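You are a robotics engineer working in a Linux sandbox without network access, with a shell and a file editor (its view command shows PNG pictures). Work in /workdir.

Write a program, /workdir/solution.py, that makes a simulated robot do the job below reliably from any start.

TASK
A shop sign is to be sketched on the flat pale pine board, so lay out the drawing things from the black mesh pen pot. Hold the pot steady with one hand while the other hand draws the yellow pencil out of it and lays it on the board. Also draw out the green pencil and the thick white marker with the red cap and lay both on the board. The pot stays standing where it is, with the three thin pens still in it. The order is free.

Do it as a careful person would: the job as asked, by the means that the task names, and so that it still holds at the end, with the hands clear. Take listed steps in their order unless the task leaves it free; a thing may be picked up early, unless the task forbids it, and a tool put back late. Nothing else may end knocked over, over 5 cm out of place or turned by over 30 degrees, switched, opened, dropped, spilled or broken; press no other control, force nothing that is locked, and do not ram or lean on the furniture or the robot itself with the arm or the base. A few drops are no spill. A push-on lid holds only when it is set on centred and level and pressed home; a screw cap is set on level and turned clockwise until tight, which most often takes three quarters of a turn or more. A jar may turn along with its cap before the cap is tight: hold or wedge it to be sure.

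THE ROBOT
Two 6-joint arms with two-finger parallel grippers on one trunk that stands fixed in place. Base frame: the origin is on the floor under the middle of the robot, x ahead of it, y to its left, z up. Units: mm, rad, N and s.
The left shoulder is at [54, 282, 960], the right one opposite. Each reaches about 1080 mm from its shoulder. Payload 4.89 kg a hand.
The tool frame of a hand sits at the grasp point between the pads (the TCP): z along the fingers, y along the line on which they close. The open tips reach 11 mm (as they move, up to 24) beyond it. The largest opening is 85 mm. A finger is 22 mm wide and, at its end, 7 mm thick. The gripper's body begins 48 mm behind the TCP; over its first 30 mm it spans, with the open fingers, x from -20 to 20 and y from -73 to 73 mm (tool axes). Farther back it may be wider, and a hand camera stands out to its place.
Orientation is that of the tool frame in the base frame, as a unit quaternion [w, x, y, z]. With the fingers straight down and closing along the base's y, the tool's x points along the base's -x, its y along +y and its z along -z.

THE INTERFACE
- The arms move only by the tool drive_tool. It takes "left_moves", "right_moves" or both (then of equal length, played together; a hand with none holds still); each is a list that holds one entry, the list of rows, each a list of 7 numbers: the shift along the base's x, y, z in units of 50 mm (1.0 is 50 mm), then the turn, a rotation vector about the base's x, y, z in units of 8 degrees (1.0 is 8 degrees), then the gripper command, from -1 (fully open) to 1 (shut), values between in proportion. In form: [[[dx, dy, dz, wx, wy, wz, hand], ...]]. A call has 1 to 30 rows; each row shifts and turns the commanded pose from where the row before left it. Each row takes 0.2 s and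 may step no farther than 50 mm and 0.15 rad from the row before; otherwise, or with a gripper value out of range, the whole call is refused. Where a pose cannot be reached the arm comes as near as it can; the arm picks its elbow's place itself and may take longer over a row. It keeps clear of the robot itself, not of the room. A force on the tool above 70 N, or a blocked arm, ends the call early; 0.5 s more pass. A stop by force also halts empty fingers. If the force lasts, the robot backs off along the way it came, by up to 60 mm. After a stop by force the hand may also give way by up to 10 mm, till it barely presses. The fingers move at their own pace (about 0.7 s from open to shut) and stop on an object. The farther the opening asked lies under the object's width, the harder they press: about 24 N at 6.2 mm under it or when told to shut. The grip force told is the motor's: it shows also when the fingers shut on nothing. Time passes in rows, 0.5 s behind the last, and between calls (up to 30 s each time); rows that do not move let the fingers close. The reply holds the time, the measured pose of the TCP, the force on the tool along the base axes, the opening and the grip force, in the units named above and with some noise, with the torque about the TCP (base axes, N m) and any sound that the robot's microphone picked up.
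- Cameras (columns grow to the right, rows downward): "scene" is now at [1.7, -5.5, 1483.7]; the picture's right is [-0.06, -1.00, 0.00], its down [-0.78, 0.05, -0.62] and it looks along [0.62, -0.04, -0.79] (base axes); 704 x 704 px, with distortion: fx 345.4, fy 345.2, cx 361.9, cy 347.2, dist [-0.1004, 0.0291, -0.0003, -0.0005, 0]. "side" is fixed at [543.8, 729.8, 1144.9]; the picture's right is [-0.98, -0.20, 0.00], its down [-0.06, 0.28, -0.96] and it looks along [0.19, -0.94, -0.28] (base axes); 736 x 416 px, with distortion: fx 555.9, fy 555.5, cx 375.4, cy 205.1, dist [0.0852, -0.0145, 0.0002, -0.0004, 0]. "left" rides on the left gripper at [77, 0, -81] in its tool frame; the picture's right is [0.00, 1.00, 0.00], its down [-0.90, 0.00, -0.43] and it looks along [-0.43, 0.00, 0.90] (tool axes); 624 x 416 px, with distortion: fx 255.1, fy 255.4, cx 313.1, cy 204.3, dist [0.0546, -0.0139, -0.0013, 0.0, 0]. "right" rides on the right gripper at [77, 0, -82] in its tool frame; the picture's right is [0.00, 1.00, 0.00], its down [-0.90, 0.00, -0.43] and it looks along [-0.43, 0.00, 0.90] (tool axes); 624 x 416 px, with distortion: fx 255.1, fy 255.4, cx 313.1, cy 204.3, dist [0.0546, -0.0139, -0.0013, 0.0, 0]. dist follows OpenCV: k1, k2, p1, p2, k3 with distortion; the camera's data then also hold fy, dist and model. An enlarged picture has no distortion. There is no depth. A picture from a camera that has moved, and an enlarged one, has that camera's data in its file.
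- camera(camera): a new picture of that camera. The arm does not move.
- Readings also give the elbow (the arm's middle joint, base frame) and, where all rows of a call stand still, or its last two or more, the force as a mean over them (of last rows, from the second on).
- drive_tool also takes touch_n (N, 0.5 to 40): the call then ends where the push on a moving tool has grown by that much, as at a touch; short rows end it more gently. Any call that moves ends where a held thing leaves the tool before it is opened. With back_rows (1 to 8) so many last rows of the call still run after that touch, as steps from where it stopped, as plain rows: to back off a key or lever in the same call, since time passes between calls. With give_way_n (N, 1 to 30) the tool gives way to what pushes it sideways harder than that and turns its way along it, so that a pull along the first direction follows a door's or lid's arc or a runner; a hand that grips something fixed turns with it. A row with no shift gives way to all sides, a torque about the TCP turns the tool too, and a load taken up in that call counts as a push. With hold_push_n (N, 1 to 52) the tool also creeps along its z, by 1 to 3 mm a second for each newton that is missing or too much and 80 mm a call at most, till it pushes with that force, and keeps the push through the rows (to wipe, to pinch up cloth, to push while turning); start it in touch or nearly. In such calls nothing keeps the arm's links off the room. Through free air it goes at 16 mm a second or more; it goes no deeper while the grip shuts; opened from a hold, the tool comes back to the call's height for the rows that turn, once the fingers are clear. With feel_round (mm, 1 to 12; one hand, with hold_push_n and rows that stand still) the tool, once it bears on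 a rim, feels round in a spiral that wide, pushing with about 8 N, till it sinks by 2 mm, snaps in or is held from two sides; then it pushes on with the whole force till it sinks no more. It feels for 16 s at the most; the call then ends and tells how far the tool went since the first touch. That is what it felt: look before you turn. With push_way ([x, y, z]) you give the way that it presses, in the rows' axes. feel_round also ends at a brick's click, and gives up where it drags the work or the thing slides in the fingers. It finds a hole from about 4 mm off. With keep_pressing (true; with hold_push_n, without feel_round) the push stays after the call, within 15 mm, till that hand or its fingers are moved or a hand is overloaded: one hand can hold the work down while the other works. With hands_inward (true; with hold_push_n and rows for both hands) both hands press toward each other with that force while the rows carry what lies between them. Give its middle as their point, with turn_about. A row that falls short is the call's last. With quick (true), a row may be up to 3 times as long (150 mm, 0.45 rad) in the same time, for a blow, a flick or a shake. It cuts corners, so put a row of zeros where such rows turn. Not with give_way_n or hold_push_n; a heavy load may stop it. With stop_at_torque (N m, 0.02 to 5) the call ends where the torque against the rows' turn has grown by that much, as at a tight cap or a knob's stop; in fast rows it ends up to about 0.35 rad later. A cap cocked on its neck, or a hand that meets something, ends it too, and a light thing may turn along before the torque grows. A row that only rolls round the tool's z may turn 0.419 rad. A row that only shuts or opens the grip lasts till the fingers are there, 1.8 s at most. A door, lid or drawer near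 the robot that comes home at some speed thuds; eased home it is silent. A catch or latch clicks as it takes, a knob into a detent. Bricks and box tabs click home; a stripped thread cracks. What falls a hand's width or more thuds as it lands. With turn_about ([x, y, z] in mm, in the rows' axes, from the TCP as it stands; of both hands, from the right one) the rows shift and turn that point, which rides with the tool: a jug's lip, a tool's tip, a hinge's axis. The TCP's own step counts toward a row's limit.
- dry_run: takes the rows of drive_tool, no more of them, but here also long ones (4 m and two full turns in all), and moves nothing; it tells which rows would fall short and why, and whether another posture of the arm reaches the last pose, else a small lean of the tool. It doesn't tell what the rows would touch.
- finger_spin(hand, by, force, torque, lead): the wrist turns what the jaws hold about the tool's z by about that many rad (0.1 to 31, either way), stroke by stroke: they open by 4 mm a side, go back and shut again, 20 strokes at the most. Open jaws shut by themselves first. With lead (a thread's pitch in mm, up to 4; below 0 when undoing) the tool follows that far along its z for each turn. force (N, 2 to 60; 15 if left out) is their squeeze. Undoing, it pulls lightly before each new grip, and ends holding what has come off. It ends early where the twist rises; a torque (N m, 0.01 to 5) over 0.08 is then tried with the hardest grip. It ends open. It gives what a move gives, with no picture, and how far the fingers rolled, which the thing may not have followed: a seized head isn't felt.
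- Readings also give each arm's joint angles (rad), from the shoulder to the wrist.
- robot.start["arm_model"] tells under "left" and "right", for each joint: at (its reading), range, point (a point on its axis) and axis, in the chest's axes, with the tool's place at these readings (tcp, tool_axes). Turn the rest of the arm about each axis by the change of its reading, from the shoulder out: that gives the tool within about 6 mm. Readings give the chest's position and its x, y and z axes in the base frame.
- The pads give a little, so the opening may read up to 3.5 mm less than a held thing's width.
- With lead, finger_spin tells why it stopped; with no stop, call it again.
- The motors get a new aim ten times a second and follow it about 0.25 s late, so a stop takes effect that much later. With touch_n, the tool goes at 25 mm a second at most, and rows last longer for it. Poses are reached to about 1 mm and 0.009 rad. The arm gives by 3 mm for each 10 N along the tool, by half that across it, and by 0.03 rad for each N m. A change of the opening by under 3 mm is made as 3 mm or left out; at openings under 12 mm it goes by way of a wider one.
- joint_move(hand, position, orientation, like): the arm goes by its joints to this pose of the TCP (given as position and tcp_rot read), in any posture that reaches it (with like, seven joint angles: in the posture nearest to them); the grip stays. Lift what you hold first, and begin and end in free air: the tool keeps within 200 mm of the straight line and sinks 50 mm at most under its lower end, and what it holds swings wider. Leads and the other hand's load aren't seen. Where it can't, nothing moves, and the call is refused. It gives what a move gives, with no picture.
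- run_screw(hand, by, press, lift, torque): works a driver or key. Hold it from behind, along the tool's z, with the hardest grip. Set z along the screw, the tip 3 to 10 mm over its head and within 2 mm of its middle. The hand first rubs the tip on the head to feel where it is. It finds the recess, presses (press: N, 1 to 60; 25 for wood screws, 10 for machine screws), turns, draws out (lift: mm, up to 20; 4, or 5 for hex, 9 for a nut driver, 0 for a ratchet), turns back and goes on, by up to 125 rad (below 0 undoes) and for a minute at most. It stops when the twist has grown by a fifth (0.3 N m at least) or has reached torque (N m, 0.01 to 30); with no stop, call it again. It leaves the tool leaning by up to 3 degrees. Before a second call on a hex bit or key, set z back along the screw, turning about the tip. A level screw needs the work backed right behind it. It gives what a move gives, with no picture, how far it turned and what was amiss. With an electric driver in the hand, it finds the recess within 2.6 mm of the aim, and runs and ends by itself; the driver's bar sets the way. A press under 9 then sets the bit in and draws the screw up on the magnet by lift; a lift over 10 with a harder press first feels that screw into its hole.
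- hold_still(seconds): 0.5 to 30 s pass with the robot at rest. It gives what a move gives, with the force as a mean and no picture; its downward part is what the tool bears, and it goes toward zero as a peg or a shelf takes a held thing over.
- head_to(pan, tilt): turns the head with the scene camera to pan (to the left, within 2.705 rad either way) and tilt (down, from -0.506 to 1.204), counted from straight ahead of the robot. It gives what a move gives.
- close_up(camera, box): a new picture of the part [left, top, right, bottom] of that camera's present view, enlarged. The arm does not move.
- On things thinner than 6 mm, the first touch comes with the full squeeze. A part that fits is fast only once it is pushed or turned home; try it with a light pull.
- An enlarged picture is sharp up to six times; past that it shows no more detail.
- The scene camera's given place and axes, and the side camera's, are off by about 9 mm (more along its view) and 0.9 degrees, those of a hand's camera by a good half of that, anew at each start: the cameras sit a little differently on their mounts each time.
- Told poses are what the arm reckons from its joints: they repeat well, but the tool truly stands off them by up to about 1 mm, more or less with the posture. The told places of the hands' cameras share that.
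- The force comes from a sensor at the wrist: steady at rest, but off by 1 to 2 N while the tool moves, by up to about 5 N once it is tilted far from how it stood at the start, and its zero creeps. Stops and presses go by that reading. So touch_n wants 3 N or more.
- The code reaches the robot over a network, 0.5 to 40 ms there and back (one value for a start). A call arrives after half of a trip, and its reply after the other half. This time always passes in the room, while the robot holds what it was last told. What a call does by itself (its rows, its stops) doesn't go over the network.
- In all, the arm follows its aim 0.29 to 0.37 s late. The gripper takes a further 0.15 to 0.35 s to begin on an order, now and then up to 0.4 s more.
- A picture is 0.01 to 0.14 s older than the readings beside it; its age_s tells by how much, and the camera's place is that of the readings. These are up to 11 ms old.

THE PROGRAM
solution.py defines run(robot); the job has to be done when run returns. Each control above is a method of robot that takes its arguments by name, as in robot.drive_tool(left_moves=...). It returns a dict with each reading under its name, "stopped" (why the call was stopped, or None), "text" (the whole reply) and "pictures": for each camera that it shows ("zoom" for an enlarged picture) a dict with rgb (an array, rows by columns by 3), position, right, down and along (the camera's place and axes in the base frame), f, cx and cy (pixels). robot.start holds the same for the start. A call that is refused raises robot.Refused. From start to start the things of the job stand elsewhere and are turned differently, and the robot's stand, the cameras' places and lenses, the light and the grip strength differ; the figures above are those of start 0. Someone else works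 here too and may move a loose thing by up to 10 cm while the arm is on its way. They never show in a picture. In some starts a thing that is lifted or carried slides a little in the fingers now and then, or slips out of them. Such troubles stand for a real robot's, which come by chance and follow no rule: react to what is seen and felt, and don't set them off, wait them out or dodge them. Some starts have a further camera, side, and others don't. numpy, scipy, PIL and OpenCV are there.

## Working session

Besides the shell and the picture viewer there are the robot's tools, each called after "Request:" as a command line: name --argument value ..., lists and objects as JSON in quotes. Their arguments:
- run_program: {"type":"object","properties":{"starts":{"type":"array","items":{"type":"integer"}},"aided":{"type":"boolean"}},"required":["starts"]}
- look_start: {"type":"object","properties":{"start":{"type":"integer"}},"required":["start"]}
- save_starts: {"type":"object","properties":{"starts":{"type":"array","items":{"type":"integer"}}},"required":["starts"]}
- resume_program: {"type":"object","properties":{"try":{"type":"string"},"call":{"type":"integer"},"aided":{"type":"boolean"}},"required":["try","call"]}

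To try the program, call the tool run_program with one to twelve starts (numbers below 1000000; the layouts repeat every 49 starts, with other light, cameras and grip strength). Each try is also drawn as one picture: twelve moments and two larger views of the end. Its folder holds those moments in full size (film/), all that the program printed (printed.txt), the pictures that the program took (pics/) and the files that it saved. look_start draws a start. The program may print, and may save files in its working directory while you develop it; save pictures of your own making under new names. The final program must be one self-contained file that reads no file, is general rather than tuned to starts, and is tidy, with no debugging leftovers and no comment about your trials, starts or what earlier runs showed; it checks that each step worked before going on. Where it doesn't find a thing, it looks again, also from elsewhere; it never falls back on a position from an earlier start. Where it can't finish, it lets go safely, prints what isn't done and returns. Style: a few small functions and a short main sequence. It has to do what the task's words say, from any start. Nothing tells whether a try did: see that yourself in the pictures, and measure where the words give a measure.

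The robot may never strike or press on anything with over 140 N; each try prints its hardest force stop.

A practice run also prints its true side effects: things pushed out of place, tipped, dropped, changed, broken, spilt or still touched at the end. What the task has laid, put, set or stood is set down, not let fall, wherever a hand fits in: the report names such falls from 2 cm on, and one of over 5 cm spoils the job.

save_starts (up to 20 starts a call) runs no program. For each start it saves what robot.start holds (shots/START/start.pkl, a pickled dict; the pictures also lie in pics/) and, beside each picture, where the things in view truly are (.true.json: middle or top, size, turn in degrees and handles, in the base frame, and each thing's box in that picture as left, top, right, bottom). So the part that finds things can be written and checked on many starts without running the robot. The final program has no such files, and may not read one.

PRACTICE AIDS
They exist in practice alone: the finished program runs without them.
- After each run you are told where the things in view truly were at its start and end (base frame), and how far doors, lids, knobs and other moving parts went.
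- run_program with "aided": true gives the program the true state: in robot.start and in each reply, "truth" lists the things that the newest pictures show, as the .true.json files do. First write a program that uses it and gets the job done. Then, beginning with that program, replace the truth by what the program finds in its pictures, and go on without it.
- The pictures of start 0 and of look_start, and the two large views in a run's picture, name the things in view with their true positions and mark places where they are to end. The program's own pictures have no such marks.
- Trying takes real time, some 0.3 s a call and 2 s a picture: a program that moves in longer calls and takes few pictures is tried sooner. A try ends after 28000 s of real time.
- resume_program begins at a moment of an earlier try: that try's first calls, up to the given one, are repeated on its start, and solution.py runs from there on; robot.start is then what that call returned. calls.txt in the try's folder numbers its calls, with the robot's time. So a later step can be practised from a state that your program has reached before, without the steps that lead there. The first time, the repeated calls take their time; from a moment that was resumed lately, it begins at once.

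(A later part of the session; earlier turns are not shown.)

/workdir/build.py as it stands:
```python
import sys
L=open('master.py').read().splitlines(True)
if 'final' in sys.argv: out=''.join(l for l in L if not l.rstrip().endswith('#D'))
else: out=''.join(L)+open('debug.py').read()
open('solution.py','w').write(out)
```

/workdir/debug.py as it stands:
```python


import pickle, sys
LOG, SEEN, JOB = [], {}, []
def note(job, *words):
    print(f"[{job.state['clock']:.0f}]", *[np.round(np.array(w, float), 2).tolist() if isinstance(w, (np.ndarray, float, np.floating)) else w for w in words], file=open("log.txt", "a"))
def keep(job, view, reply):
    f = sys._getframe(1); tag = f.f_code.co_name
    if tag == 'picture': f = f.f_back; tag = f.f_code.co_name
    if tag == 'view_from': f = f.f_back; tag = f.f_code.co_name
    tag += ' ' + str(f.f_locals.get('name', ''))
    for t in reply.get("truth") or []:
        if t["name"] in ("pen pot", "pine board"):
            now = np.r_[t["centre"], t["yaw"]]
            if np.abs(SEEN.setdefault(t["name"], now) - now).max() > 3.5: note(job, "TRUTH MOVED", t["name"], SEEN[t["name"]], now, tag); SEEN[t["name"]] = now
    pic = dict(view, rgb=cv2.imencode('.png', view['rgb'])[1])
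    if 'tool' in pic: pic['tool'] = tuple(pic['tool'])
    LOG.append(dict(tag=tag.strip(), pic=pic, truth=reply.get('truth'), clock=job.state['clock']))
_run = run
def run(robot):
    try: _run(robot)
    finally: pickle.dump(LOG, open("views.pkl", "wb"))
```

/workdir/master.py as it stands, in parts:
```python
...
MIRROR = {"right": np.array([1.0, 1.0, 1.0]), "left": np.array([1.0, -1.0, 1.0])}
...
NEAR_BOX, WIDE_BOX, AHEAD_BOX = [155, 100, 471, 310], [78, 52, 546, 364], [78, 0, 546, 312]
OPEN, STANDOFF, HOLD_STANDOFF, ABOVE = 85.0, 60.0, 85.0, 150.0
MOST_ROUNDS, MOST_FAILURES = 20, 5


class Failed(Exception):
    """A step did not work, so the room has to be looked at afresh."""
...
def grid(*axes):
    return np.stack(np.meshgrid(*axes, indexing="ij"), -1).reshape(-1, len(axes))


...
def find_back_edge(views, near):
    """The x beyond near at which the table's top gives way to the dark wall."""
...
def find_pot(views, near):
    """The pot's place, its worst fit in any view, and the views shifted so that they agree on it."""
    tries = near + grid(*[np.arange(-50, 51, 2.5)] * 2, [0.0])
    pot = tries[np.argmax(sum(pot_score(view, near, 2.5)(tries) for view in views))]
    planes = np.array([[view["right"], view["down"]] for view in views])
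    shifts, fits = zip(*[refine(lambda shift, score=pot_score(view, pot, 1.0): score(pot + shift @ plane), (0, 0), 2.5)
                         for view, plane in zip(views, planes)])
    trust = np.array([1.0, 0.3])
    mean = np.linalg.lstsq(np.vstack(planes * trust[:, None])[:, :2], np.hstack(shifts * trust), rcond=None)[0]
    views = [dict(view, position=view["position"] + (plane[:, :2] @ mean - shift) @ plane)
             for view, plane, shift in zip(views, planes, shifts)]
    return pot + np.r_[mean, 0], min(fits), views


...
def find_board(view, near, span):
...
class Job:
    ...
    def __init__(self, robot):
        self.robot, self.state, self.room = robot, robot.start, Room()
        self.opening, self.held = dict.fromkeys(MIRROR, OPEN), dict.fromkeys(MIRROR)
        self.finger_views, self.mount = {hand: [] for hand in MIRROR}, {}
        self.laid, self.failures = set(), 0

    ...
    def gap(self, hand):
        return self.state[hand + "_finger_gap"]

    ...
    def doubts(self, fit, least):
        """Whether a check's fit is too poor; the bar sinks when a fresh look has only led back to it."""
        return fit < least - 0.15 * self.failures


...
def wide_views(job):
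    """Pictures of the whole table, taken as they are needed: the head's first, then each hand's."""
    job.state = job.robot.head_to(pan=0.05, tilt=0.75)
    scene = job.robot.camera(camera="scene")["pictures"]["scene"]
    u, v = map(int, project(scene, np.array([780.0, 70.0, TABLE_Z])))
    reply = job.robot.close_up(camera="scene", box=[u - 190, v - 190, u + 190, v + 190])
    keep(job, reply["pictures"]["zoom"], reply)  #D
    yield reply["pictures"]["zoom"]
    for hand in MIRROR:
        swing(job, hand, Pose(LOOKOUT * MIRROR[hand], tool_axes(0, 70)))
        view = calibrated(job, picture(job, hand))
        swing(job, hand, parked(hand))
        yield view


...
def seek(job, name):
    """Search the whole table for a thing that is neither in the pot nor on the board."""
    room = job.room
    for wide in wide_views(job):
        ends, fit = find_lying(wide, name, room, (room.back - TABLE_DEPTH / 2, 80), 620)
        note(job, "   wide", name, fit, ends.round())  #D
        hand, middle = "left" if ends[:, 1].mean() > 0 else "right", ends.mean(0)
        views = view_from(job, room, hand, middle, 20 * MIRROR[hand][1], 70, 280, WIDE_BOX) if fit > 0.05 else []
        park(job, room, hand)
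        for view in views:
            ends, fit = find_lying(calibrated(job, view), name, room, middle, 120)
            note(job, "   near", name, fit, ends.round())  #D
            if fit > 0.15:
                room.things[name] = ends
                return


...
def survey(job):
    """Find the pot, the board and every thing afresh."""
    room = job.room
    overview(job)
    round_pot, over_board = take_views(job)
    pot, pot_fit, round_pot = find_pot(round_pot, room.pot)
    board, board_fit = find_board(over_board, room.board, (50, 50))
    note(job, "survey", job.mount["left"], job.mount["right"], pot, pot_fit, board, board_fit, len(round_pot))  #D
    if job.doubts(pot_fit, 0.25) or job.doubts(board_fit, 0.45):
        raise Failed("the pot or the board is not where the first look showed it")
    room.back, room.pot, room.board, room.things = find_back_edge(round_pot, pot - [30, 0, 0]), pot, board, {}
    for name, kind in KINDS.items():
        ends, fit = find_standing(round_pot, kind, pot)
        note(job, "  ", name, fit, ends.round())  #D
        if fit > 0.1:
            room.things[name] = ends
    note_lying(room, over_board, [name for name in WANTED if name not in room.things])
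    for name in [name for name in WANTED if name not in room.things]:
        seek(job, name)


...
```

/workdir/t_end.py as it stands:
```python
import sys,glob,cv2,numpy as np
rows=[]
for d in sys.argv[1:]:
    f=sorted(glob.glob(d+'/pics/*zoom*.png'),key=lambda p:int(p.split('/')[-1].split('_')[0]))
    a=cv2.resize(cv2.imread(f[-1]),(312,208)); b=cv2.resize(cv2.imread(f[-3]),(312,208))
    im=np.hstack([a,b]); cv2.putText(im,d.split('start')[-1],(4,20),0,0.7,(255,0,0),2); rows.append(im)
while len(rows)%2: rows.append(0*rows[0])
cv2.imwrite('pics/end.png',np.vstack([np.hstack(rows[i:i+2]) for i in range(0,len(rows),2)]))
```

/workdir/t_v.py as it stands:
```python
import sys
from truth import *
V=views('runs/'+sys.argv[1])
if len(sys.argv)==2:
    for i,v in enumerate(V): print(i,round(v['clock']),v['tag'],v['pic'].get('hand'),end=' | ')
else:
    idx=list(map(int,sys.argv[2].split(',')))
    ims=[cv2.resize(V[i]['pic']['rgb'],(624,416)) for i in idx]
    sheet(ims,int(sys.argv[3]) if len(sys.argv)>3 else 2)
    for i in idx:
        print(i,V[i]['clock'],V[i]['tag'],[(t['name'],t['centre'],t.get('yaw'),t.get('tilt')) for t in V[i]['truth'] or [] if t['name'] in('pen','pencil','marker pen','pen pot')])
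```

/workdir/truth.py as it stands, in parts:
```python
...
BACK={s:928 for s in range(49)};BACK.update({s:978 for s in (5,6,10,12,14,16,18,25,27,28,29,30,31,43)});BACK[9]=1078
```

```bash
cd /workdir; python3 - <<'EOF'
s=open('master.py').read()
def rep(a,b,n=1):
    global s
    assert s.count(a)==n,(a,s.count(a))
    s=s.replace(a,b)
rep("tries = near + grid(*[np.arange(-50, 51, 2.5)] * 2, [0.0])","tries = near + grid(np.arange(-75, 76, 2.5), np.arange(-55, 56, 2.5), [0.0])")
rep("find_board(over_board, room.board, (50, 50))","find_board(over_board, room.board, (75, 55))")
rep("self.finger_views, self.mount = {hand: [] for hand in MIRROR}, {}","self.finger_views, self.mount, self.head_shift = {hand: [] for hand in MIRROR}, {}, np.zeros(3)")
rep('''    reply = job.robot.close_up(camera="scene", box=[u - 190, v - 190, u + 190, v + 190])
    keep(job, reply["pictures"]["zoom"], reply)  #D
    yield reply["pictures"]["zoom"]
''','''    view = job.robot.close_up(camera="scene", box=[u - 190, v - 190, u + 190, v + 190])["pictures"]["zoom"]
    keep(job, view, {})  #D
    yield dict(view, position=view["position"] + job.head_shift)
''')
rep('''    if job.doubts(pot_fit, 0.25) or job.doubts(board_fit, 0.45):
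        raise Failed("the pot or the board is not where the first look showed it")
    room.back, room.pot, room.board, room.things = find_back_edge(round_pot, pot - [30, 0, 0]), pot, board, {}
''','''    back = find_back_edge(round_pot, pot - [30, 0, 0])
    job.head_shift[0] = np.clip(job.head_shift[0] + back - room.back, -60, 60)
    note(job, "back", back, job.head_shift)  #D
    if job.doubts(pot_fit, 0.25) or job.doubts(board_fit, 0.45):
        raise Failed("the pot or the board is not where the first look showed it")
    room.back, room.pot, room.board, room.things = back, pot, board, {}
''')
rep('''    """Find the pot, the board and every thing afresh."""''','''    """Find the pot, the board and every thing afresh; the table's edge also tells how far off the head's camera is."""''')
rep('''    """Search the whole table for a thing that is neither in the pot nor on the board."""
    room = job.room
    for wide in wide_views(job):''','''    """Search the whole table for a thing that was not seen, each time from another side, for glare can hide it."""
    room = job.room
    for wide, (heading, elevation) in zip(wide_views(job), ((30, 60), (-10, 50), (60, 55))):''')
rep("20 * MIRROR[hand][1], 70, 280, WIDE_BOX)","heading * MIRROR[hand][1], elevation, 280, WIDE_BOX)")
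rep("if fit > 0.15:\n","if fit > LYING_FIT:\n",2)
rep("MOST_ROUNDS, MOST_FAILURES = 20, 5\n","MOST_ROUNDS, MOST_FAILURES, LYING_FIT = 20, 5, 0.14\n")
open('master.py','w').write(s)
EOF
python3 build.py; awk 'length>125' master.py | wc -l; cat runs/028_start375/printed.txt | head; grep -E "wide|near" runs/0{19,20,27,28}*/log.txt | cut -c1-140 | head -40
```

```text
0
Looking again: the thing slipped out of the left hand
Looking again: the thing slipped out of the left hand
Looking again: nothing that is left to do is in reach
Looking again: nothing that is left to do is in reach
Looking again: nothing that is left to do is in reach
Looking again: nothing that is left to do is in reach
Looking again: nothing that is left to do is in reach
Not done: the yellow pencil is not laid on the board
runs/019_start106/log.txt:[108]    wide green pencil 0.25 [[636.0, 208.0, 739.0], [778.0, 111.0, 739.0]]
runs/019_start106/log.txt:[115]    near green pencil 0.27 [[666.0, 229.0, 739.0], [810.0, 135.0, 739.0]]
runs/019_start106/log.txt:[181]    wide green pencil 0.2 [[651.0, 75.0, 739.0], [820.0, 44.0, 739.0]]
runs/019_start106/log.txt:[190]    near green pencil 0.31 [[685.0, 94.0, 739.0], [855.0, 67.0, 739.0]]
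runs/019_start106/log.txt:[252]    wide green pencil 0.19 [[698.0, 93.0, 739.0], [867.0, 60.0, 739.0]]
runs/019_start106/log.txt:[261]    near green pencil 0.35 [[736.0, 114.0, 739.0], [905.0, 84.0, 739.0]]
runs/027_start277/log.txt:[348]    wide yellow pencil 0.28 [[650.0, -182.0, 759.0], [666.0, -11.0, 759.0]]
runs/027_start277/log.txt:[355]    near yellow pencil 0.35 [[649.0, -178.0, 759.0], [669.0, -8.0, 759.0]]
runs/027_start326/log.txt:[102]    wide green pencil 0.39 [[627.0, 408.0, 739.0], [712.0, 258.0, 739.0]]
runs/027_start326/log.txt:[108]    near green pencil 0.55 [[646.0, 396.0, 739.0], [731.0, 247.0, 739.0]]
runs/027_start81/log.txt:[99]    wide green pencil 0.52 [[639.0, 389.0, 739.0], [692.0, 225.0, 739.0]]
runs/027_start81/log.txt:[104]    near green pencil 0.5 [[653.0, 374.0, 739.0], [703.0, 209.0, 739.0]]
runs/027_start81/log.txt:[240]    wide marker 0.37 [[654.0, 102.0, 744.0], [785.0, 133.0, 744.0]]
runs/027_start81/log.txt:[248]    near marker 0.5 [[661.0, 86.0, 744.0], [793.0, 114.0, 744.0]]
runs/028_start336/log.txt:[176]    wide marker 0.4 [[753.0, 311.0, 744.0], [875.0, 254.0, 744.0]]
runs/028_start336/log.txt:[182]    near marker 0.63 [[764.0, 302.0, 744.0], [887.0, 246.0, 744.0]]
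runs/028_start375/log.txt:[97]    wide green pencil 0.37 [[666.0, 433.0, 739.0], [745.0, 280.0, 739.0]]
runs/028_start375/log.txt:[103]    near green pencil 0.57 [[670.0, 452.0, 739.0], [747.0, 298.0, 739.0]]
runs/028_start375/log.txt:[240]    wide marker 0.24 [[662.0, 160.0, 744.0], [795.0, 182.0, 744.0]]
runs/028_start375/log.txt:[248]    near marker 0.52 [[662.0, 176.0, 744.0], [796.0, 197.0, 744.0]]
runs/028_start375/log.txt:[486]    wide yellow pencil 0.27 [[649.0, -192.0, 759.0], [667.0, -21.0, 759.0]]
runs/028_start375/log.txt:[494]    near yellow pencil 0.13 [[651.0, -178.0, 759.0], [670.0, -7.0, 759.0]]
runs/028_start375/log.txt:[500]    wide yellow pencil 0.23 [[650.0, -178.0, 759.0], [669.0, -7.0, 759.0]]
runs/028_start375/log.txt:[507]    near yellow pencil 0.13 [[651.0, -178.0, 759.0], [671.0, -7.0, 759.0]]
runs/028_start375/log.txt:[514]    wide yellow pencil 0.38 [[653.0, -180.0, 759.0], [670.0, -9.0, 759.0]]
runs/028_start375/log.txt:[521]    near yellow pencil 0.14 [[651.0, -178.0, 759.0], [670.0, -7.0, 759.0]]
runs/028_start375/log.txt:[556]    wide yellow pencil 0.27 [[649.0, -192.0, 759.0], [667.0, -21.0, 759.0]]
runs/028_start375/log.txt:[564]    near yellow pencil 0.13 [[651.0, -178.0, 759.0], [670.0, -7.0, 759.0]]
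runs/028_start375/log.txt:[570]    wide yellow pencil 0.24 [[650.0, -178.0, 759.0], [668.0, -7.0, 759.0]]
runs/028_start375/log.txt:[578]    near yellow pencil 0.14 [[651.0, -178.0, 759.0], [670.0, -7.0, 759.0]]
runs/028_start375/log.txt:[584]    wide yellow pencil 0.37 [[652.0, -181.0, 759.0], [670.0, -10.0, 759.0]]
runs/028_start375/log.txt:[591]    near yellow pencil 0.13 [[651.0, -178.0, 759.0], [670.0, -7.0, 759.0]]
runs/028_start375/log.txt:[626]    wide yellow pencil 0.27 [[649.0, -192.0, 759.0], [668.0, -21.0, 759.0]]
runs/028_start375/log.txt:[633]    near yellow pencil 0.13 [[651.0, -178.0, 759.0], [670.0, -7.0, 759.0]]
runs/028_start375/log.txt:[640]    wide yellow pencil 0.26 [[649.0, -178.0, 759.0], [670.0, -7.0, 759.0]]
runs/028_start375/log.txt:[647]    near yellow pencil 0.13 [[651.0, -178.0, 759.0], [671.0, -7.0, 759.0]]
runs/028_start375/log.txt:[654]    wide yellow pencil 0.39 [[650.0, -180.0, 759.0], [669.0, -9.0, 759.0]]
runs/028_start375/log.txt:[661]    near yellow pencil 0.13 [[651.0, -178.0, 759.0], [670.0, -7.0, 759.0]]
runs/028_start375/log.txt:[695]    wide yellow pencil 0.28 [[649.0, -192.0, 759.0], [668.0, -21.0, 759.0]]
runs/028_start375/log.txt:[703]    near yellow pencil 0.13 [[651.0, -178.0, 759.0], [670.0, -7.0, 759.0]]
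```

```bash
cd /workdir; sed -i 's/((30, 60), (-10, 50), (60, 55))/((20, 70), (-10, 52), (60, 55))/' master.py; python3 build.py; python3 -c "import solution"
```

```text
(no output)
```

Request:
run_program --starts '[375,1047,2001,2002,2003,2004,2005,2006]'

```text
start 375: the program ran to its end; ended at 425 s after 211 calls; force stops 0; side effects: none; picture: runs/029_start375/film.png
truly, at the start (base frame, mm): pen pot middle [838.0, 410.0, 784.0], turned -136.0 degrees; pencil middle [846.0, 379.0, 824.0], turned 105.0 degrees; pine board middle [718.0, -97.0, 745.0], turned -6.0 degrees; pencil middle [830.0, 440.0, 824.0], turned -74.0 degrees; marker pen middle [852.0, 420.0, 806.0], turned -29.0 degrees; pen middle [810.0, 416.0, 810.0], turned -16.0 degrees; pen middle [817.0, 391.0, 810.0], turned 46.0 degrees
truly, at the end (base frame, mm): pen pot middle [838.0, 410.0, 784.0], turned -136.0 degrees; pencil middle [777.0, -102.0, 759.0], turned -89.0 degrees; pine board middle [718.0, -97.0, 745.0], turned -6.0 degrees; pencil middle [662.0, -92.0, 759.0], turned -96.0 degrees; marker pen middle [718.0, -99.0, 765.0], turned -96.0 degrees; table easel middle [808.0, -470.0, 938.0], turned -138.0 degrees; dust cloth middle [418.0, -759.0, 756.0], its own corners [[579.0, -820.0, 736.0], [400.0, -809.0, 736.0], [250.0, -709.0, 736.0], [471.0, -701.0, 738.0]], 20% lying open; pen middle [810.0, 417.0, 809.0], turned -16.0 degrees; pen middle [818.0, 390.0, 810.0], turned 56.0 degrees
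Looking again: the thing slipped out of the left hand
Done: both pencils and the marker lie on the board.

start 1047: the program ran to its end; ended at 358 s after 166 calls; force stops 0; side effects: none; picture: runs/029_start1047/film.png
truly, at the start (base frame, mm): pen pot middle [935.0, 171.0, 784.0], turned -103.0 degrees; pencil middle [959.0, 149.0, 824.0], turned 138.0 degrees; pine board middle [743.0, -56.0, 745.0], turned -175.0 degrees; pencil middle [911.0, 192.0, 824.0], turned -41.0 degrees; marker pen middle [941.0, 186.0, 806.0], turned 4.0 degrees; earring card middle [956.0, 540.0, 1306.0], turned -90.0 degrees; earring card middle [956.0, 420.0, 1306.0], turned -90.0 degrees
truly, at the end (base frame, mm): pen pot middle [934.0, 169.0, 784.0], turned -104.0 degrees; pencil middle [685.0, -60.0, 759.0], turned -84.0 degrees; pine board middle [743.0, -56.0, 745.0], turned -175.0 degrees; pencil middle [796.0, -49.0, 759.0], turned -85.0 degrees; marker pen middle [739.0, -55.0, 765.0], turned -84.0 degrees; table easel middle [858.0, -520.0, 938.0], turned -138.0 degrees
Looking again: the yellow pencil is not seen where it was
Done: both pencils and the marker lie on the board.

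start 2001: the program ran to its end; ended at 286 s after 133 calls; force stops 0; side effects: none; picture: runs/029_start2001/film.png
truly, at the start (base frame, mm): pen pot middle [792.0, 117.0, 784.0], turned -162.0 degrees; pencil middle [786.0, 85.0, 824.0], turned 79.0 degrees; pine board middle [780.0, -110.0, 745.0], turned -176.0 degrees; pencil middle [798.0, 148.0, 824.0], turned -100.0 degrees; marker pen middle [809.0, 120.0, 806.0], turned -56.0 degrees; table easel middle [808.0, -470.0, 938.0], turned -138.0 degrees; pen middle [770.0, 135.0, 810.0], turned -42.0 degrees; earring card middle [906.0, 470.0, 1306.0], turned -90.0 degrees; pen middle [765.0, 109.0, 810.0], turned 20.0 degrees; pen middle [812.0, 97.0, 810.0], turned 134.0 degrees; earring card middle [906.0, 590.0, 1306.0], turned -90.0 degrees
truly, at the end (base frame, mm): pen pot middle [792.0, 116.0, 784.0], turned -162.0 degrees; pencil middle [836.0, -103.0, 759.0], turned -78.0 degrees; pine board middle [780.0, -110.0, 745.0], turned -176.0 degrees; pencil middle [725.0, -110.0, 759.0], turned -86.0 degrees; marker pen middle [777.0, -107.0, 765.0], turned -86.0 degrees; table easel middle [808.0, -470.0, 938.0], turned -138.0 degrees; dust cloth middle [418.0, -759.0, 756.0], its own corners [[579.0, -820.0, 736.0], [400.0, -809.0, 736.0], [250.0, -709.0, 736.0], [471.0, -701.0, 738.0]], 20% lying open
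Done: both pencils and the marker lie on the board.

start 2002: the program ran to its end; ended at 369 s after 175 calls; force stops 0; side effects: none; picture: runs/029_start2002/film.png
truly, at the start (base frame, mm): pen pot middle [864.0, 360.0, 784.0], turned 1.0 degrees; pencil middle [880.0, 388.0, 824.0], turned -118.0 degrees; pine board middle [798.0, -91.0, 745.0], turned -26.0 degrees; pencil middle [849.0, 332.0, 824.0], turned 63.0 degrees; marker pen middle [848.0, 362.0, 806.0], turned 107.0 degrees
truly, at the end (base frame, mm): pen pot middle [864.0, 359.0, 784.0], turned 0.0 degrees; pencil middle [848.0, -119.0, 759.0], turned 56.0 degrees; pine board middle [798.0, -91.0, 745.0], turned -26.0 degrees; pencil middle [749.0, -65.0, 759.0], turned -117.0 degrees; marker pen middle [800.0, -94.0, 765.0], turned 56.0 degrees; table easel middle [808.0, -470.0, 938.0], turned -138.0 degrees; dust cloth middle [418.0, -759.0, 756.0], its own corners [[579.0, -820.0, 736.0], [400.0, -809.0, 736.0], [250.0, -709.0, 736.0], [471.0, -701.0, 738.0]], 20% lying open
Done: both pencils and the marker lie on the board.

start 2003: the program ran to its end; ended at 281 s after 132 calls; force stops 0; side effects: none; picture: runs/029_start2003/film.png
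truly, at the start (base frame, mm): pen pot middle [930.0, 172.0, 784.0], turned 175.0 degrees; pencil middle [912.0, 145.0, 824.0], turned 56.0 degrees; pine board middle [796.0, -94.0, 745.0], turned -6.0 degrees; pencil middle [948.0, 198.0, 824.0], turned -123.0 degrees; marker pen middle [946.0, 168.0, 806.0], turned -78.0 degrees
truly, at the end (base frame, mm): pen pot middle [931.0, 172.0, 784.0], turned 176.0 degrees; pencil middle [850.0, -98.0, 759.0], turned -88.0 degrees; pine board middle [796.0, -94.0, 745.0], turned -6.0 degrees; pencil middle [740.0, -87.0, 759.0], turned -96.0 degrees; marker pen middle [793.0, -93.0, 764.0], turned -96.0 degrees; table easel middle [858.0, -520.0, 938.0], turned -138.0 degrees
Done: both pencils and the marker lie on the board.

start 2004: the program ran to its end; ended at 305 s after 135 calls; force stops 0; side effects: none; picture: runs/029_start2004/film.png
truly, at the start (base frame, mm): pen pot middle [706.0, 147.0, 784.0], turned -159.0 degrees; pencil middle [701.0, 115.0, 824.0], turned 82.0 degrees; pine board middle [760.0, -114.0, 745.0], turned -48.0 degrees; pencil middle [711.0, 178.0, 824.0], turned -97.0 degrees; marker pen middle [722.0, 151.0, 806.0], turned -52.0 degrees; pen middle [683.0, 164.0, 810.0], turned -39.0 degrees; pen middle [680.0, 137.0, 810.0], turned 23.0 degrees; earring card middle [906.0, 420.0, 1306.0], turned -90.0 degrees; pen middle [727.0, 128.0, 810.0], turned 137.0 degrees; table easel middle [808.0, -520.0, 938.0], turned -138.0 degrees
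truly, at the end (base frame, mm): pen pot middle [707.0, 147.0, 784.0], turned -158.0 degrees; pencil middle [788.0, -146.0, 759.0], turned 41.0 degrees; pine board middle [760.0, -114.0, 745.0], turned -48.0 degrees; pencil middle [721.0, -74.0, 759.0], turned 42.0 degrees; marker pen middle [760.0, -114.0, 765.0], turned 42.0 degrees; table easel middle [808.0, -520.0, 938.0], turned -138.0 degrees; pen middle [684.0, 164.0, 809.0], turned -38.0 degrees
Done: both pencils and the marker lie on the board.

start 2005: the program ran to its end; ended at 291 s after 139 calls; force stops 0; side effects: none; picture: runs/029_start2005/film.png
truly, at the start (base frame, mm): pen pot middle [870.0, 315.0, 784.0], turned -179.0 degrees; pencil middle [855.0, 286.0, 824.0], turned 62.0 degrees; pine board middle [732.0, -80.0, 745.0], turned 79.0 degrees; pencil middle [885.0, 343.0, 824.0], turned -117.0 degrees; marker pen middle [887.0, 313.0, 806.0], turned -72.0 degrees; earring card middle [906.0, 540.0, 1306.0], turned -90.0 degrees; earring card middle [906.0, 420.0, 1306.0], turned -90.0 degrees; pen middle [854.0, 339.0, 810.0], turned -59.0 degrees; pen middle [842.0, 315.0, 810.0], turned 3.0 degrees; pen middle [884.0, 290.0, 810.0], turned 117.0 degrees; earring card middle [906.0, 540.0, 1446.0], turned -90.0 degrees; earring card middle [906.0, 420.0, 1446.0], turned -90.0 degrees; earring card middle [906.0, 780.0, 1306.0], turned -90.0 degrees
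truly, at the end (base frame, mm): pen pot middle [870.0, 314.0, 784.0], turned -179.0 degrees; pencil middle [718.0, -137.0, 759.0], turned -11.0 degrees; pine board middle [732.0, -80.0, 745.0], turned 79.0 degrees; pencil middle [740.0, -30.0, 759.0], turned -11.0 degrees; marker pen middle [730.0, -84.0, 764.0], turned -10.0 degrees; table easel middle [808.0, -520.0, 938.0], turned -138.0 degrees
Done: both pencils and the marker lie on the board.

start 2006: the program ran to its end; ended at 293 s after 134 calls; force stops 0; side effects: none; picture: runs/029_start2006/film.png
truly, at the start (base frame, mm): pen pot middle [717.0, 161.0, 784.0], turned -41.0 degrees; pencil middle [747.0, 172.0, 824.0], turned -160.0 degrees; pine board middle [695.0, -82.0, 745.0], turned -15.0 degrees; pencil middle [687.0, 150.0, 824.0], turned 21.0 degrees; marker pen middle [706.0, 173.0, 806.0], turned 66.0 degrees; pen middle [723.0, 189.0, 810.0], turned -105.0 degrees; earring card middle [906.0, 470.0, 1306.0], turned -90.0 degrees; pen middle [713.0, 133.0, 810.0], turned 79.0 degrees; pen middle [738.0, 142.0, 810.0], turned 141.0 degrees
truly, at the end (base frame, mm): pen pot middle [717.0, 161.0, 784.0], turned -41.0 degrees; pencil middle [641.0, -66.0, 759.0], turned -104.0 degrees; pine board middle [695.0, -82.0, 745.0], turned -15.0 degrees; pencil middle [752.0, -94.0, 759.0], turned -104.0 degrees; marker pen middle [695.0, -84.0, 764.0], turned 68.0 degrees; table easel middle [808.0, -470.0, 938.0], turned -138.0 degrees; dust cloth middle [418.0, -759.0, 756.0], its own corners [[579.0, -820.0, 736.0], [400.0, -809.0, 736.0], [251.0, -709.0, 736.0], [471.0, -700.0, 738.0]], 20% lying open
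Done: both pencils and the marker lie on the board.
```

```bash
cd /workdir; grep -E "head|survey|back|FAILED|holdpot|aim" runs/029_start1047/log.txt | cut -c1-170; for r in 2001 2002 2003 2004 2005 2006 375; do echo $r $(grep -E "\] back" runs/029_start$r/log.txt | cut -d' ' -f3,4 | tr '\n' ' ') ; done; python3 -c "
from truth import *
print([BACK[s%49] for s in (1047,2001,2002,2003,2004,2005,2006,375)])"; grep -E "wide|near|lying" runs/029_start375/log.txt | cut -c1-120; python3 t_end.py runs/029_start*
```

```text
[6] head 1035.0 [989.0, 160.0, 735.0] 0.45 [783.92, -69.87, 1.64] 0.94
[34] survey [0.64, 4.6, -5.52, -0.0] [-6.15, -3.15, 5.6, -0.01] [934.72, 168.44, 735.0] 0.29 [741.19, -57.18, 1.66] 0.89 5
[34] back 978.72 [-56.28, 0.0, 0.0]
[43] aim green pencil left 0.75 1.24
[76] head 979.0 [933.0, 160.0, 735.0] 0.5 [730.52, -70.04, 1.64] 0.82
[104] survey [0.74, 4.6, -5.62, -0.0] [-6.07, -3.34, 5.66, -0.01] [934.22, 168.28, 735.0] 0.43 [739.9, -56.64, 1.67] 0.89 5
[104] back 978.22 [-57.07, 0.0, 0.0]
[115] holdpot 0.67 1.25
[132] aim yellow pencil right 0.07 -0.0
[132] FAILED the yellow pencil is not seen where it was
[154] head 978.0 [932.0, 160.0, 735.0] 0.48 [729.73, -70.11, 1.64] 0.82
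[182] survey [0.34, 4.51, -5.57, 0.0] [-6.23, -3.32, 5.56, -0.01] [933.72, 167.89, 735.0] 0.4 [740.54, -55.93, 1.68] 0.91 5
[182] back 978.72 [-56.35, 0.0, 0.0]
[192] aim marker left 0.59 1.61
[227] head 979.0 [933.0, 160.0, 735.0] 0.54 [730.51, -70.47, 1.64] 0.81
[254] survey [0.36, 4.52, -5.74, -0.0] [-6.36, -3.32, 5.73, -0.01] [933.76, 167.44, 735.0] 0.47 [740.38, -55.63, 1.68] 0.91 5
[254] back 977.76 [-57.58, 0.0, 0.0]
[268] holdpot 0.64 1.75
[285] aim yellow pencil right 0.23 1.72
[330] head 977.0 [931.0, 160.0, 735.0] 0.57 [729.34, -70.17, 1.64] 0.82
[358] survey [0.31, 4.48, -5.79, 0.0] [-6.34, -3.24, 5.76, -0.01] [932.6, 166.26, 735.0] 0.48 [740.43, -55.96, 1.68] 0.89 5
[358] back 978.6 [-55.99, 0.0, 0.0]
2001 926.22 [-6.78, 926.49 [-6.29, 926.68 [-5.61, 926.6 [-6.01,
2002 929.56 [-32.44, 928.58 [-32.86, 929.23 [-32.63, 929.68 [-31.95, 929.35 [-32.6,
2003 977.43 [-7.57, 977.55 [-8.02, 977.72 [-8.3, 977.74 [-7.56,
2004 925.4 [1.4, 925.36 [1.77, 925.06 [0.83, 925.38 [1.21,
2005 931.39 [20.39, 930.1 [19.49, 930.46 [19.95, 931.0 [20.95,
2006 928.01 [9.01, 927.25 [8.26, 927.07 [8.34, 927.03 [8.37,
375 928.14 [5.14, 927.88 [5.02, 927.93 [4.95, 928.33 [5.28, 928.24 [5.52, 928.13 [5.65,
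[978, 928, 928, 978, 928, 928, 928, 928]
[96]    lying green pencil 0.0 [[723.0, 27.0, 759.0], [557.0, -20.0, 759.0]]
[101]    wide green pencil 0.33 [[601.0, 157.0, 739.0], [772.0, 138.0, 739.0]]
[108]    near green pencil 0.55 [[599.0, 174.0, 739.0], [770.0, 153.0, 739.0]]
[179]    lying green pencil 0.67 [[652.0, -179.0, 759.0], [670.0, -8.0, 759.0]]
[252]    lying green pencil 0.67 [[653.0, -179.0, 759.0], [670.0, -8.0, 759.0]]
[252]    lying marker 0.32 [[711.0, -165.0, 764.0], [729.0, -31.0, 764.0]]
[324]    lying green pencil 0.61 [[652.0, -179.0, 759.0], [671.0, -8.0, 759.0]]
[324]    lying marker 0.33 [[711.0, -165.0, 764.0], [729.0, -31.0, 764.0]]
[425]    lying green pencil 0.59 [[652.0, -179.0, 759.0], [671.0, -8.0, 759.0]]
[425]    lying yellow pencil 0.56 [[777.0, -189.0, 759.0], [774.0, -17.0, 759.0]]
[425]    lying marker 0.33 [[711.0, -165.0, 764.0], [729.0, -31.0, 764.0]]
```

View /workdir/pics/end.png

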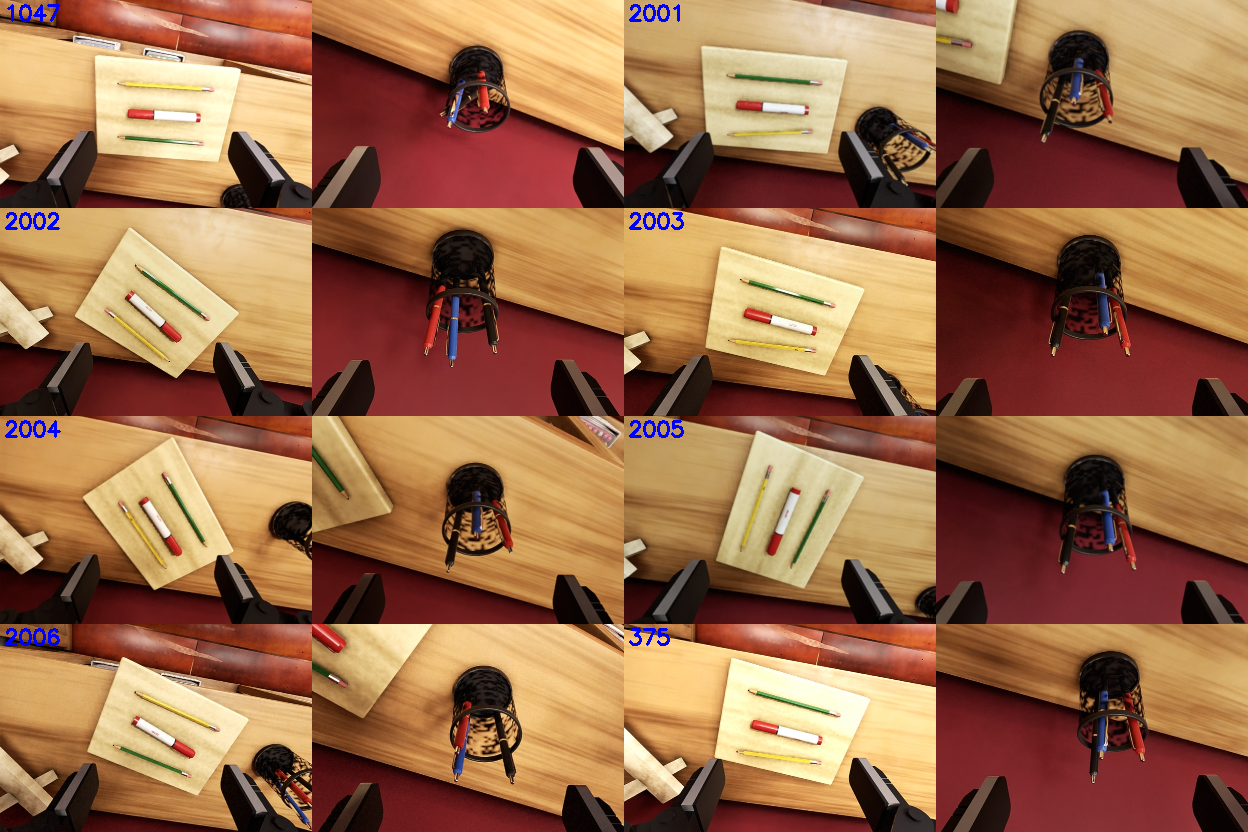

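```bash
cd /workdir; sed -n '/^\[104\]/,/^\[192\]/p' runs/029_start1047/log.txt | cut -c1-170; python3 t_v.py 029_start1047 | head -40
```

```text
[104] survey [0.74, 4.6, -5.62, -0.0] [-6.07, -3.34, 5.66, -0.01] [934.22, 168.28, 735.0] 0.43 [739.9, -56.64, 1.67] 0.89 5
[104] back 978.22 [-57.07, 0.0, 0.0]
[104]    green pencil 0.0 [[944.0, 149.0, 738.0], [965.0, 140.0, 908.0]]
[104]    yellow pencil 0.3 [[947.0, 155.0, 738.0], [965.0, 140.0, 908.0]]
[104]    marker 0.56 [[939.0, 184.0, 738.0], [940.0, 184.0, 873.0]]
[104]    red pen 0.41 [[916.0, 165.0, 738.0], [897.0, 158.0, 879.0]]
[104]    blue pen 0.43 [[929.0, 151.0, 738.0], [925.0, 134.0, 879.0]]
[104]    black pen 0.63 [[958.0, 173.0, 738.0], [965.0, 178.0, 880.0]]
[104]    lying green pencil 0.44 [[803.0, -135.0, 759.0], [791.0, 37.0, 759.0]]
[104] plan yellow pencil right [950.79, 138.34, 895.01] [0.8, 0.21, -0.56] 11.9 [0.47, -0.81, -0.34]
[115] holdpot 0.67 1.25
[126] hold gap 77.8 17.0 [2.4, -1.4, 1.1]
[132] aim yellow pencil right 0.07 -0.0
[132] FAILED the yellow pencil is not seen where it was
[154] head 978.0 [932.0, 160.0, 735.0] 0.48 [729.73, -70.11, 1.64] 0.82
[182] survey [0.34, 4.51, -5.57, 0.0] [-6.23, -3.32, 5.56, -0.01] [933.72, 167.89, 735.0] 0.4 [740.54, -55.93, 1.68] 0.91 5
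[182] back 978.72 [-56.35, 0.0, 0.0]
[182]    green pencil 0.0 [[919.0, 197.0, 738.0], [952.0, 106.0, 880.0]]
[182]    yellow pencil 0.26 [[922.0, 199.0, 738.0], [952.0, 106.0, 880.0]]
[182]    marker 0.56 [[940.0, 184.0, 738.0], [941.0, 183.0, 873.0]]
[182]    red pen 0.41 [[916.0, 164.0, 738.0], [897.0, 158.0, 879.0]]
[182]    blue pen 0.42 [[929.0, 151.0, 738.0], [927.0, 132.0, 879.0]]
[182]    black pen 0.42 [[961.0, 172.0, 738.0], [947.0, 128.0, 872.0]]
[182]    lying green pencil 0.4 [[803.0, -136.0, 759.0], [791.0, 36.0, 759.0]]
[182] plan marker left [935.03, 195.28, 869.94] [0.35, -0.75, -0.56] 11.91 None
[192] aim marker left 0.59 1.61
0 6 wide_views None | 1 11 take_views left | 2 13 take_views left | 3 16 take_views left | 4 25 take_views right | 5 27 take_views right | 6 30 take_views right | 7 43 aim green pencil left | 8 49 take green pencil left | 9 59 carry green pencil left | 10 64 lay green pencil left | 11 76 wide_views None | 12 81 take_views left | 13 84 take_views left | 14 86 take_views left | 15 95 take_views right | 16 98 take_views right | 17 101 take_views right | 18 115 hold_pot left | 19 132 aim yellow pencil right | 20 154 wide_views None | 21 159 take_views left | 22 162 take_views left | 23 164 take_views left | 24 173 take_views right | 25 175 take_views right | 26 178 take_views right | 27 192 aim marker left | 28 198 take marker left | 29 210 carry marker left | 30 215 lay marker left | 31 227 wide_views None | 32 232 take_views left | 33 234 take_views left | 34 237 take_views left | 35 245 take_views right | 36 248 take_views right | 37 251 take_views right | 38 268 hold_pot left | 39 285 aim yellow pencil right | 40 291 take yellow pencil right | 41 303 carry yellow pencil right | 42 308 lay yellow pencil right | 43 330 wide_views None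 | 44 335 take_views left | 45 337 take_views left | 46 340 take_views left | 47 348 take_views right | 48 351 take_views right | 49 354 take_views right | 
```

```bash
cd /workdir; python3 t_v.py 029_start1047 13,18,19,22,25,39 3 >/dev/null; cat runs/029_start1047/calls.txt | sed -n 50,75p | cut -c1-200
```

```text
50 100.6 s drive_tool
51 100.6 s close_up
52 104.3 s drive_tool
53 115.4 s drive_tool
54 115.4 s close_up
55 116.7 s drive_tool
56 120.0 s drive_tool
57 121.6 s drive_tool
58 123.2 s drive_tool
59 124.8 s drive_tool
60 126.5 s drive_tool
61 132.1 s drive_tool
62 132.2 s close_up
63 134.2 s drive_tool
64 136.9 s drive_tool
65 142.1 s drive_tool
66 144.3 s drive_tool
67 146.4 s drive_tool
68 149.0 s drive_tool
69 153.5 s drive_tool
70 154.5 s head_to
71 154.5 s camera
72 154.5 s close_up
73 159.2 s drive_tool
74 159.2 s close_up
75 161.9 s drive_tool
```

View /workdir/pics/m.png

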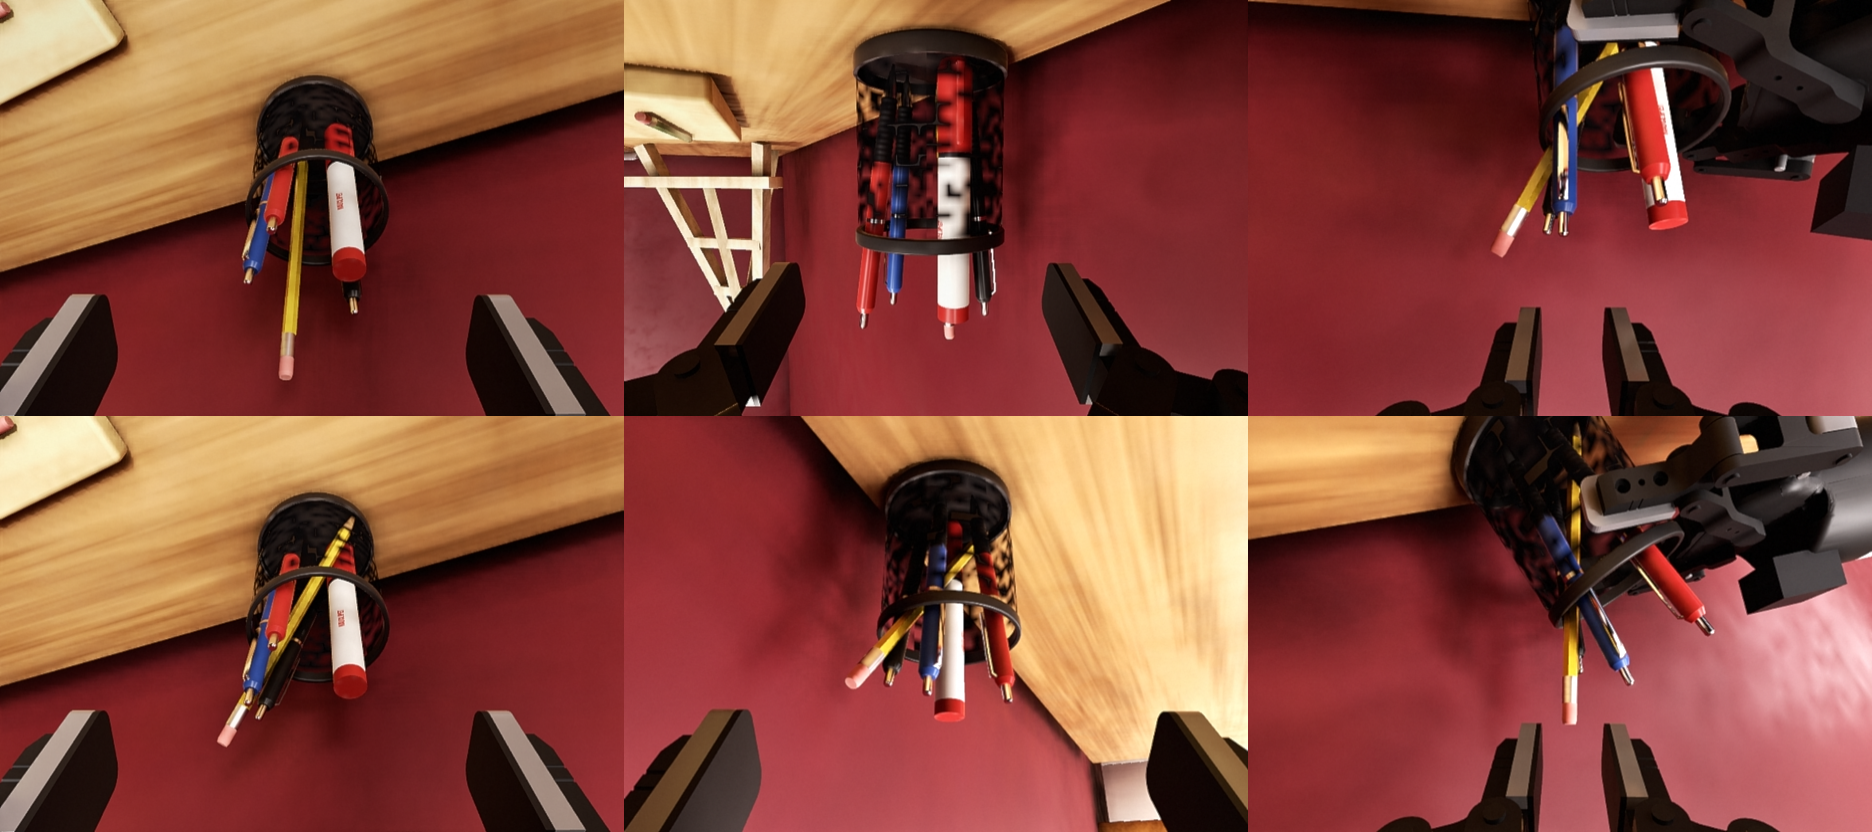

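```bash
cd /workdir; cat > t_top.py <<'EOF'
import re,glob,sys,numpy as np
tot={}
for f in sorted(sum((glob.glob(f'runs/{p}*/log.txt') for p in sys.argv[1:]),[])):
    blocks=open(f).read().split('] survey')[1:]
    prev=None
    for b in blocks:
        cur={}
        for m in re.finditer(r'\]    (\w+ pen|\w+ pencil|marker) ([0-9.]+) (\[\[.*\]\])',b):
            if float(m.group(2))>0.1:
                e=np.array(eval(m.group(3)));cur[m.group(1)]=(e[1]-e[0])/np.linalg.norm(e[1]-e[0])
        if not cur: continue
        if prev:
            pc,pb=prev
            step='hold' if 'holdpot' in pb else 'lean' if '] lean' in pb else (re.findall(r'plan (\w+)',pb) or ['-'])[0]
            ch={n:round(float(np.degrees(np.arccos(min(1,cur[n]@pc[n]))))) for n in cur if n in pc}
            t=tot.setdefault(step,[0,0]);t[0]+=1
            big={n:(c,round(float(np.degrees(np.arccos(pc[n][2]))))) for n,c in ch.items() if c>8 and not(step=='lean' and n=='yellow pencil')}
            if big: t[1]+=1;print(f[5:-8],step,big,re.findall(r'holdpot.*|hold gap.*|FAILED.*',pb))
        prev=cur,b
print(tot)
EOF
python3 t_top.py 015 016 017 018 019 020 027 028 029 | cut -c1-260
```

```text
015_start37 marker {'black pen': (19, 5)} []
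015_start42 green {'black pen': (10, 9)} []
015_start42 marker {'black pen': (16, 19)} ['FAILED the left hand did not get where it was sent']
015_start42 lean {'black pen': (10, 6)} []
015_start42 hold {'black pen': (14, 14)} ['holdpot 0.69 -0.75', 'hold gap 78.8 19.0 [0.4, -1.6, 2.1]', 'FAILED the thing slipped out of the right hand']
017_start14 hold {'yellow pencil': (27, 7), 'black pen': (20, 4)} ['holdpot 0.67 -1.0', 'hold gap 79.7 16.9 [-2.3, 0.5, 2.1]', 'FAILED the fingers did not close on the yellow pencil alone']
020_start158 green {'black pen': (10, 2)} []
020_start158 hold {'black pen': (12, 8)} ['holdpot 0.71 0.25', 'hold gap 79.7 25.3 [-1.4, -0.9, 0.9]']
020_start60 hold {'black pen': (13, 9)} ['holdpot 0.75 0.25', 'hold gap 79.6 25.1 [-1.8, 1.3, -1.2]']
027_start179 green {'black pen': (20, 15)} ['FAILED the thing slipped out of the left hand']
027_start179 marker {'black pen': (26, 24)} []
027_start81 lean {'blue pen': (12, 7)} []
027_start81 hold {'red pen': (34, 8), 'blue pen': (27, 10)} ['holdpot 0.75 0.75', 'hold gap 79.6 37.9 [0.8, -0.1, -0.5]']
029_start1047 hold {'yellow pencil': (28, 8), 'black pen': (22, 3)} ['holdpot 0.67 1.25', 'hold gap 77.8 17.0 [2.4, -1.4, 1.1]', 'FAILED the yellow pencil is not seen where it was']
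029_start1047 hold {'black pen': (15, 18)} ['holdpot 0.64 1.75', 'hold gap 77.0 17.4 [2.7, -1.1, 1.6]']
{'green': [99, 3], 'hold': [89, 7], 'marker': [93, 3], 'lean': [22, 2], '-': [6, 0]}
```

```bash
cd /workdir; cp master.py old/master_029.py; python3 build.py final; grep -nE "note\(|keep\(|JOB|open\(|truth|#D|pickle" solution.py; python3 -m pyflakes solution.py 2>&1 | head; python3 -c "import solution"; wc -l solution.py; grep -n "#" solution.py; md5sum solution.py
```

```text
python3.13: No module named pyflakes
1019 solution.py
26:# grips: depths under the top at which to grasp; bands: colour, from and to (from the foot), weight.
36:# The right arm's measures; the left arm is its mirror image.
83:# Geometry and the arm
219:# Finding things in pictures: models are laid over the picture and shifted until they fit best
456:# Planning
642:# Moving
740:# Looking
853:# The steps of the job
998fe5d2408494b96fbacf98bc85d9e7  solution.py
```

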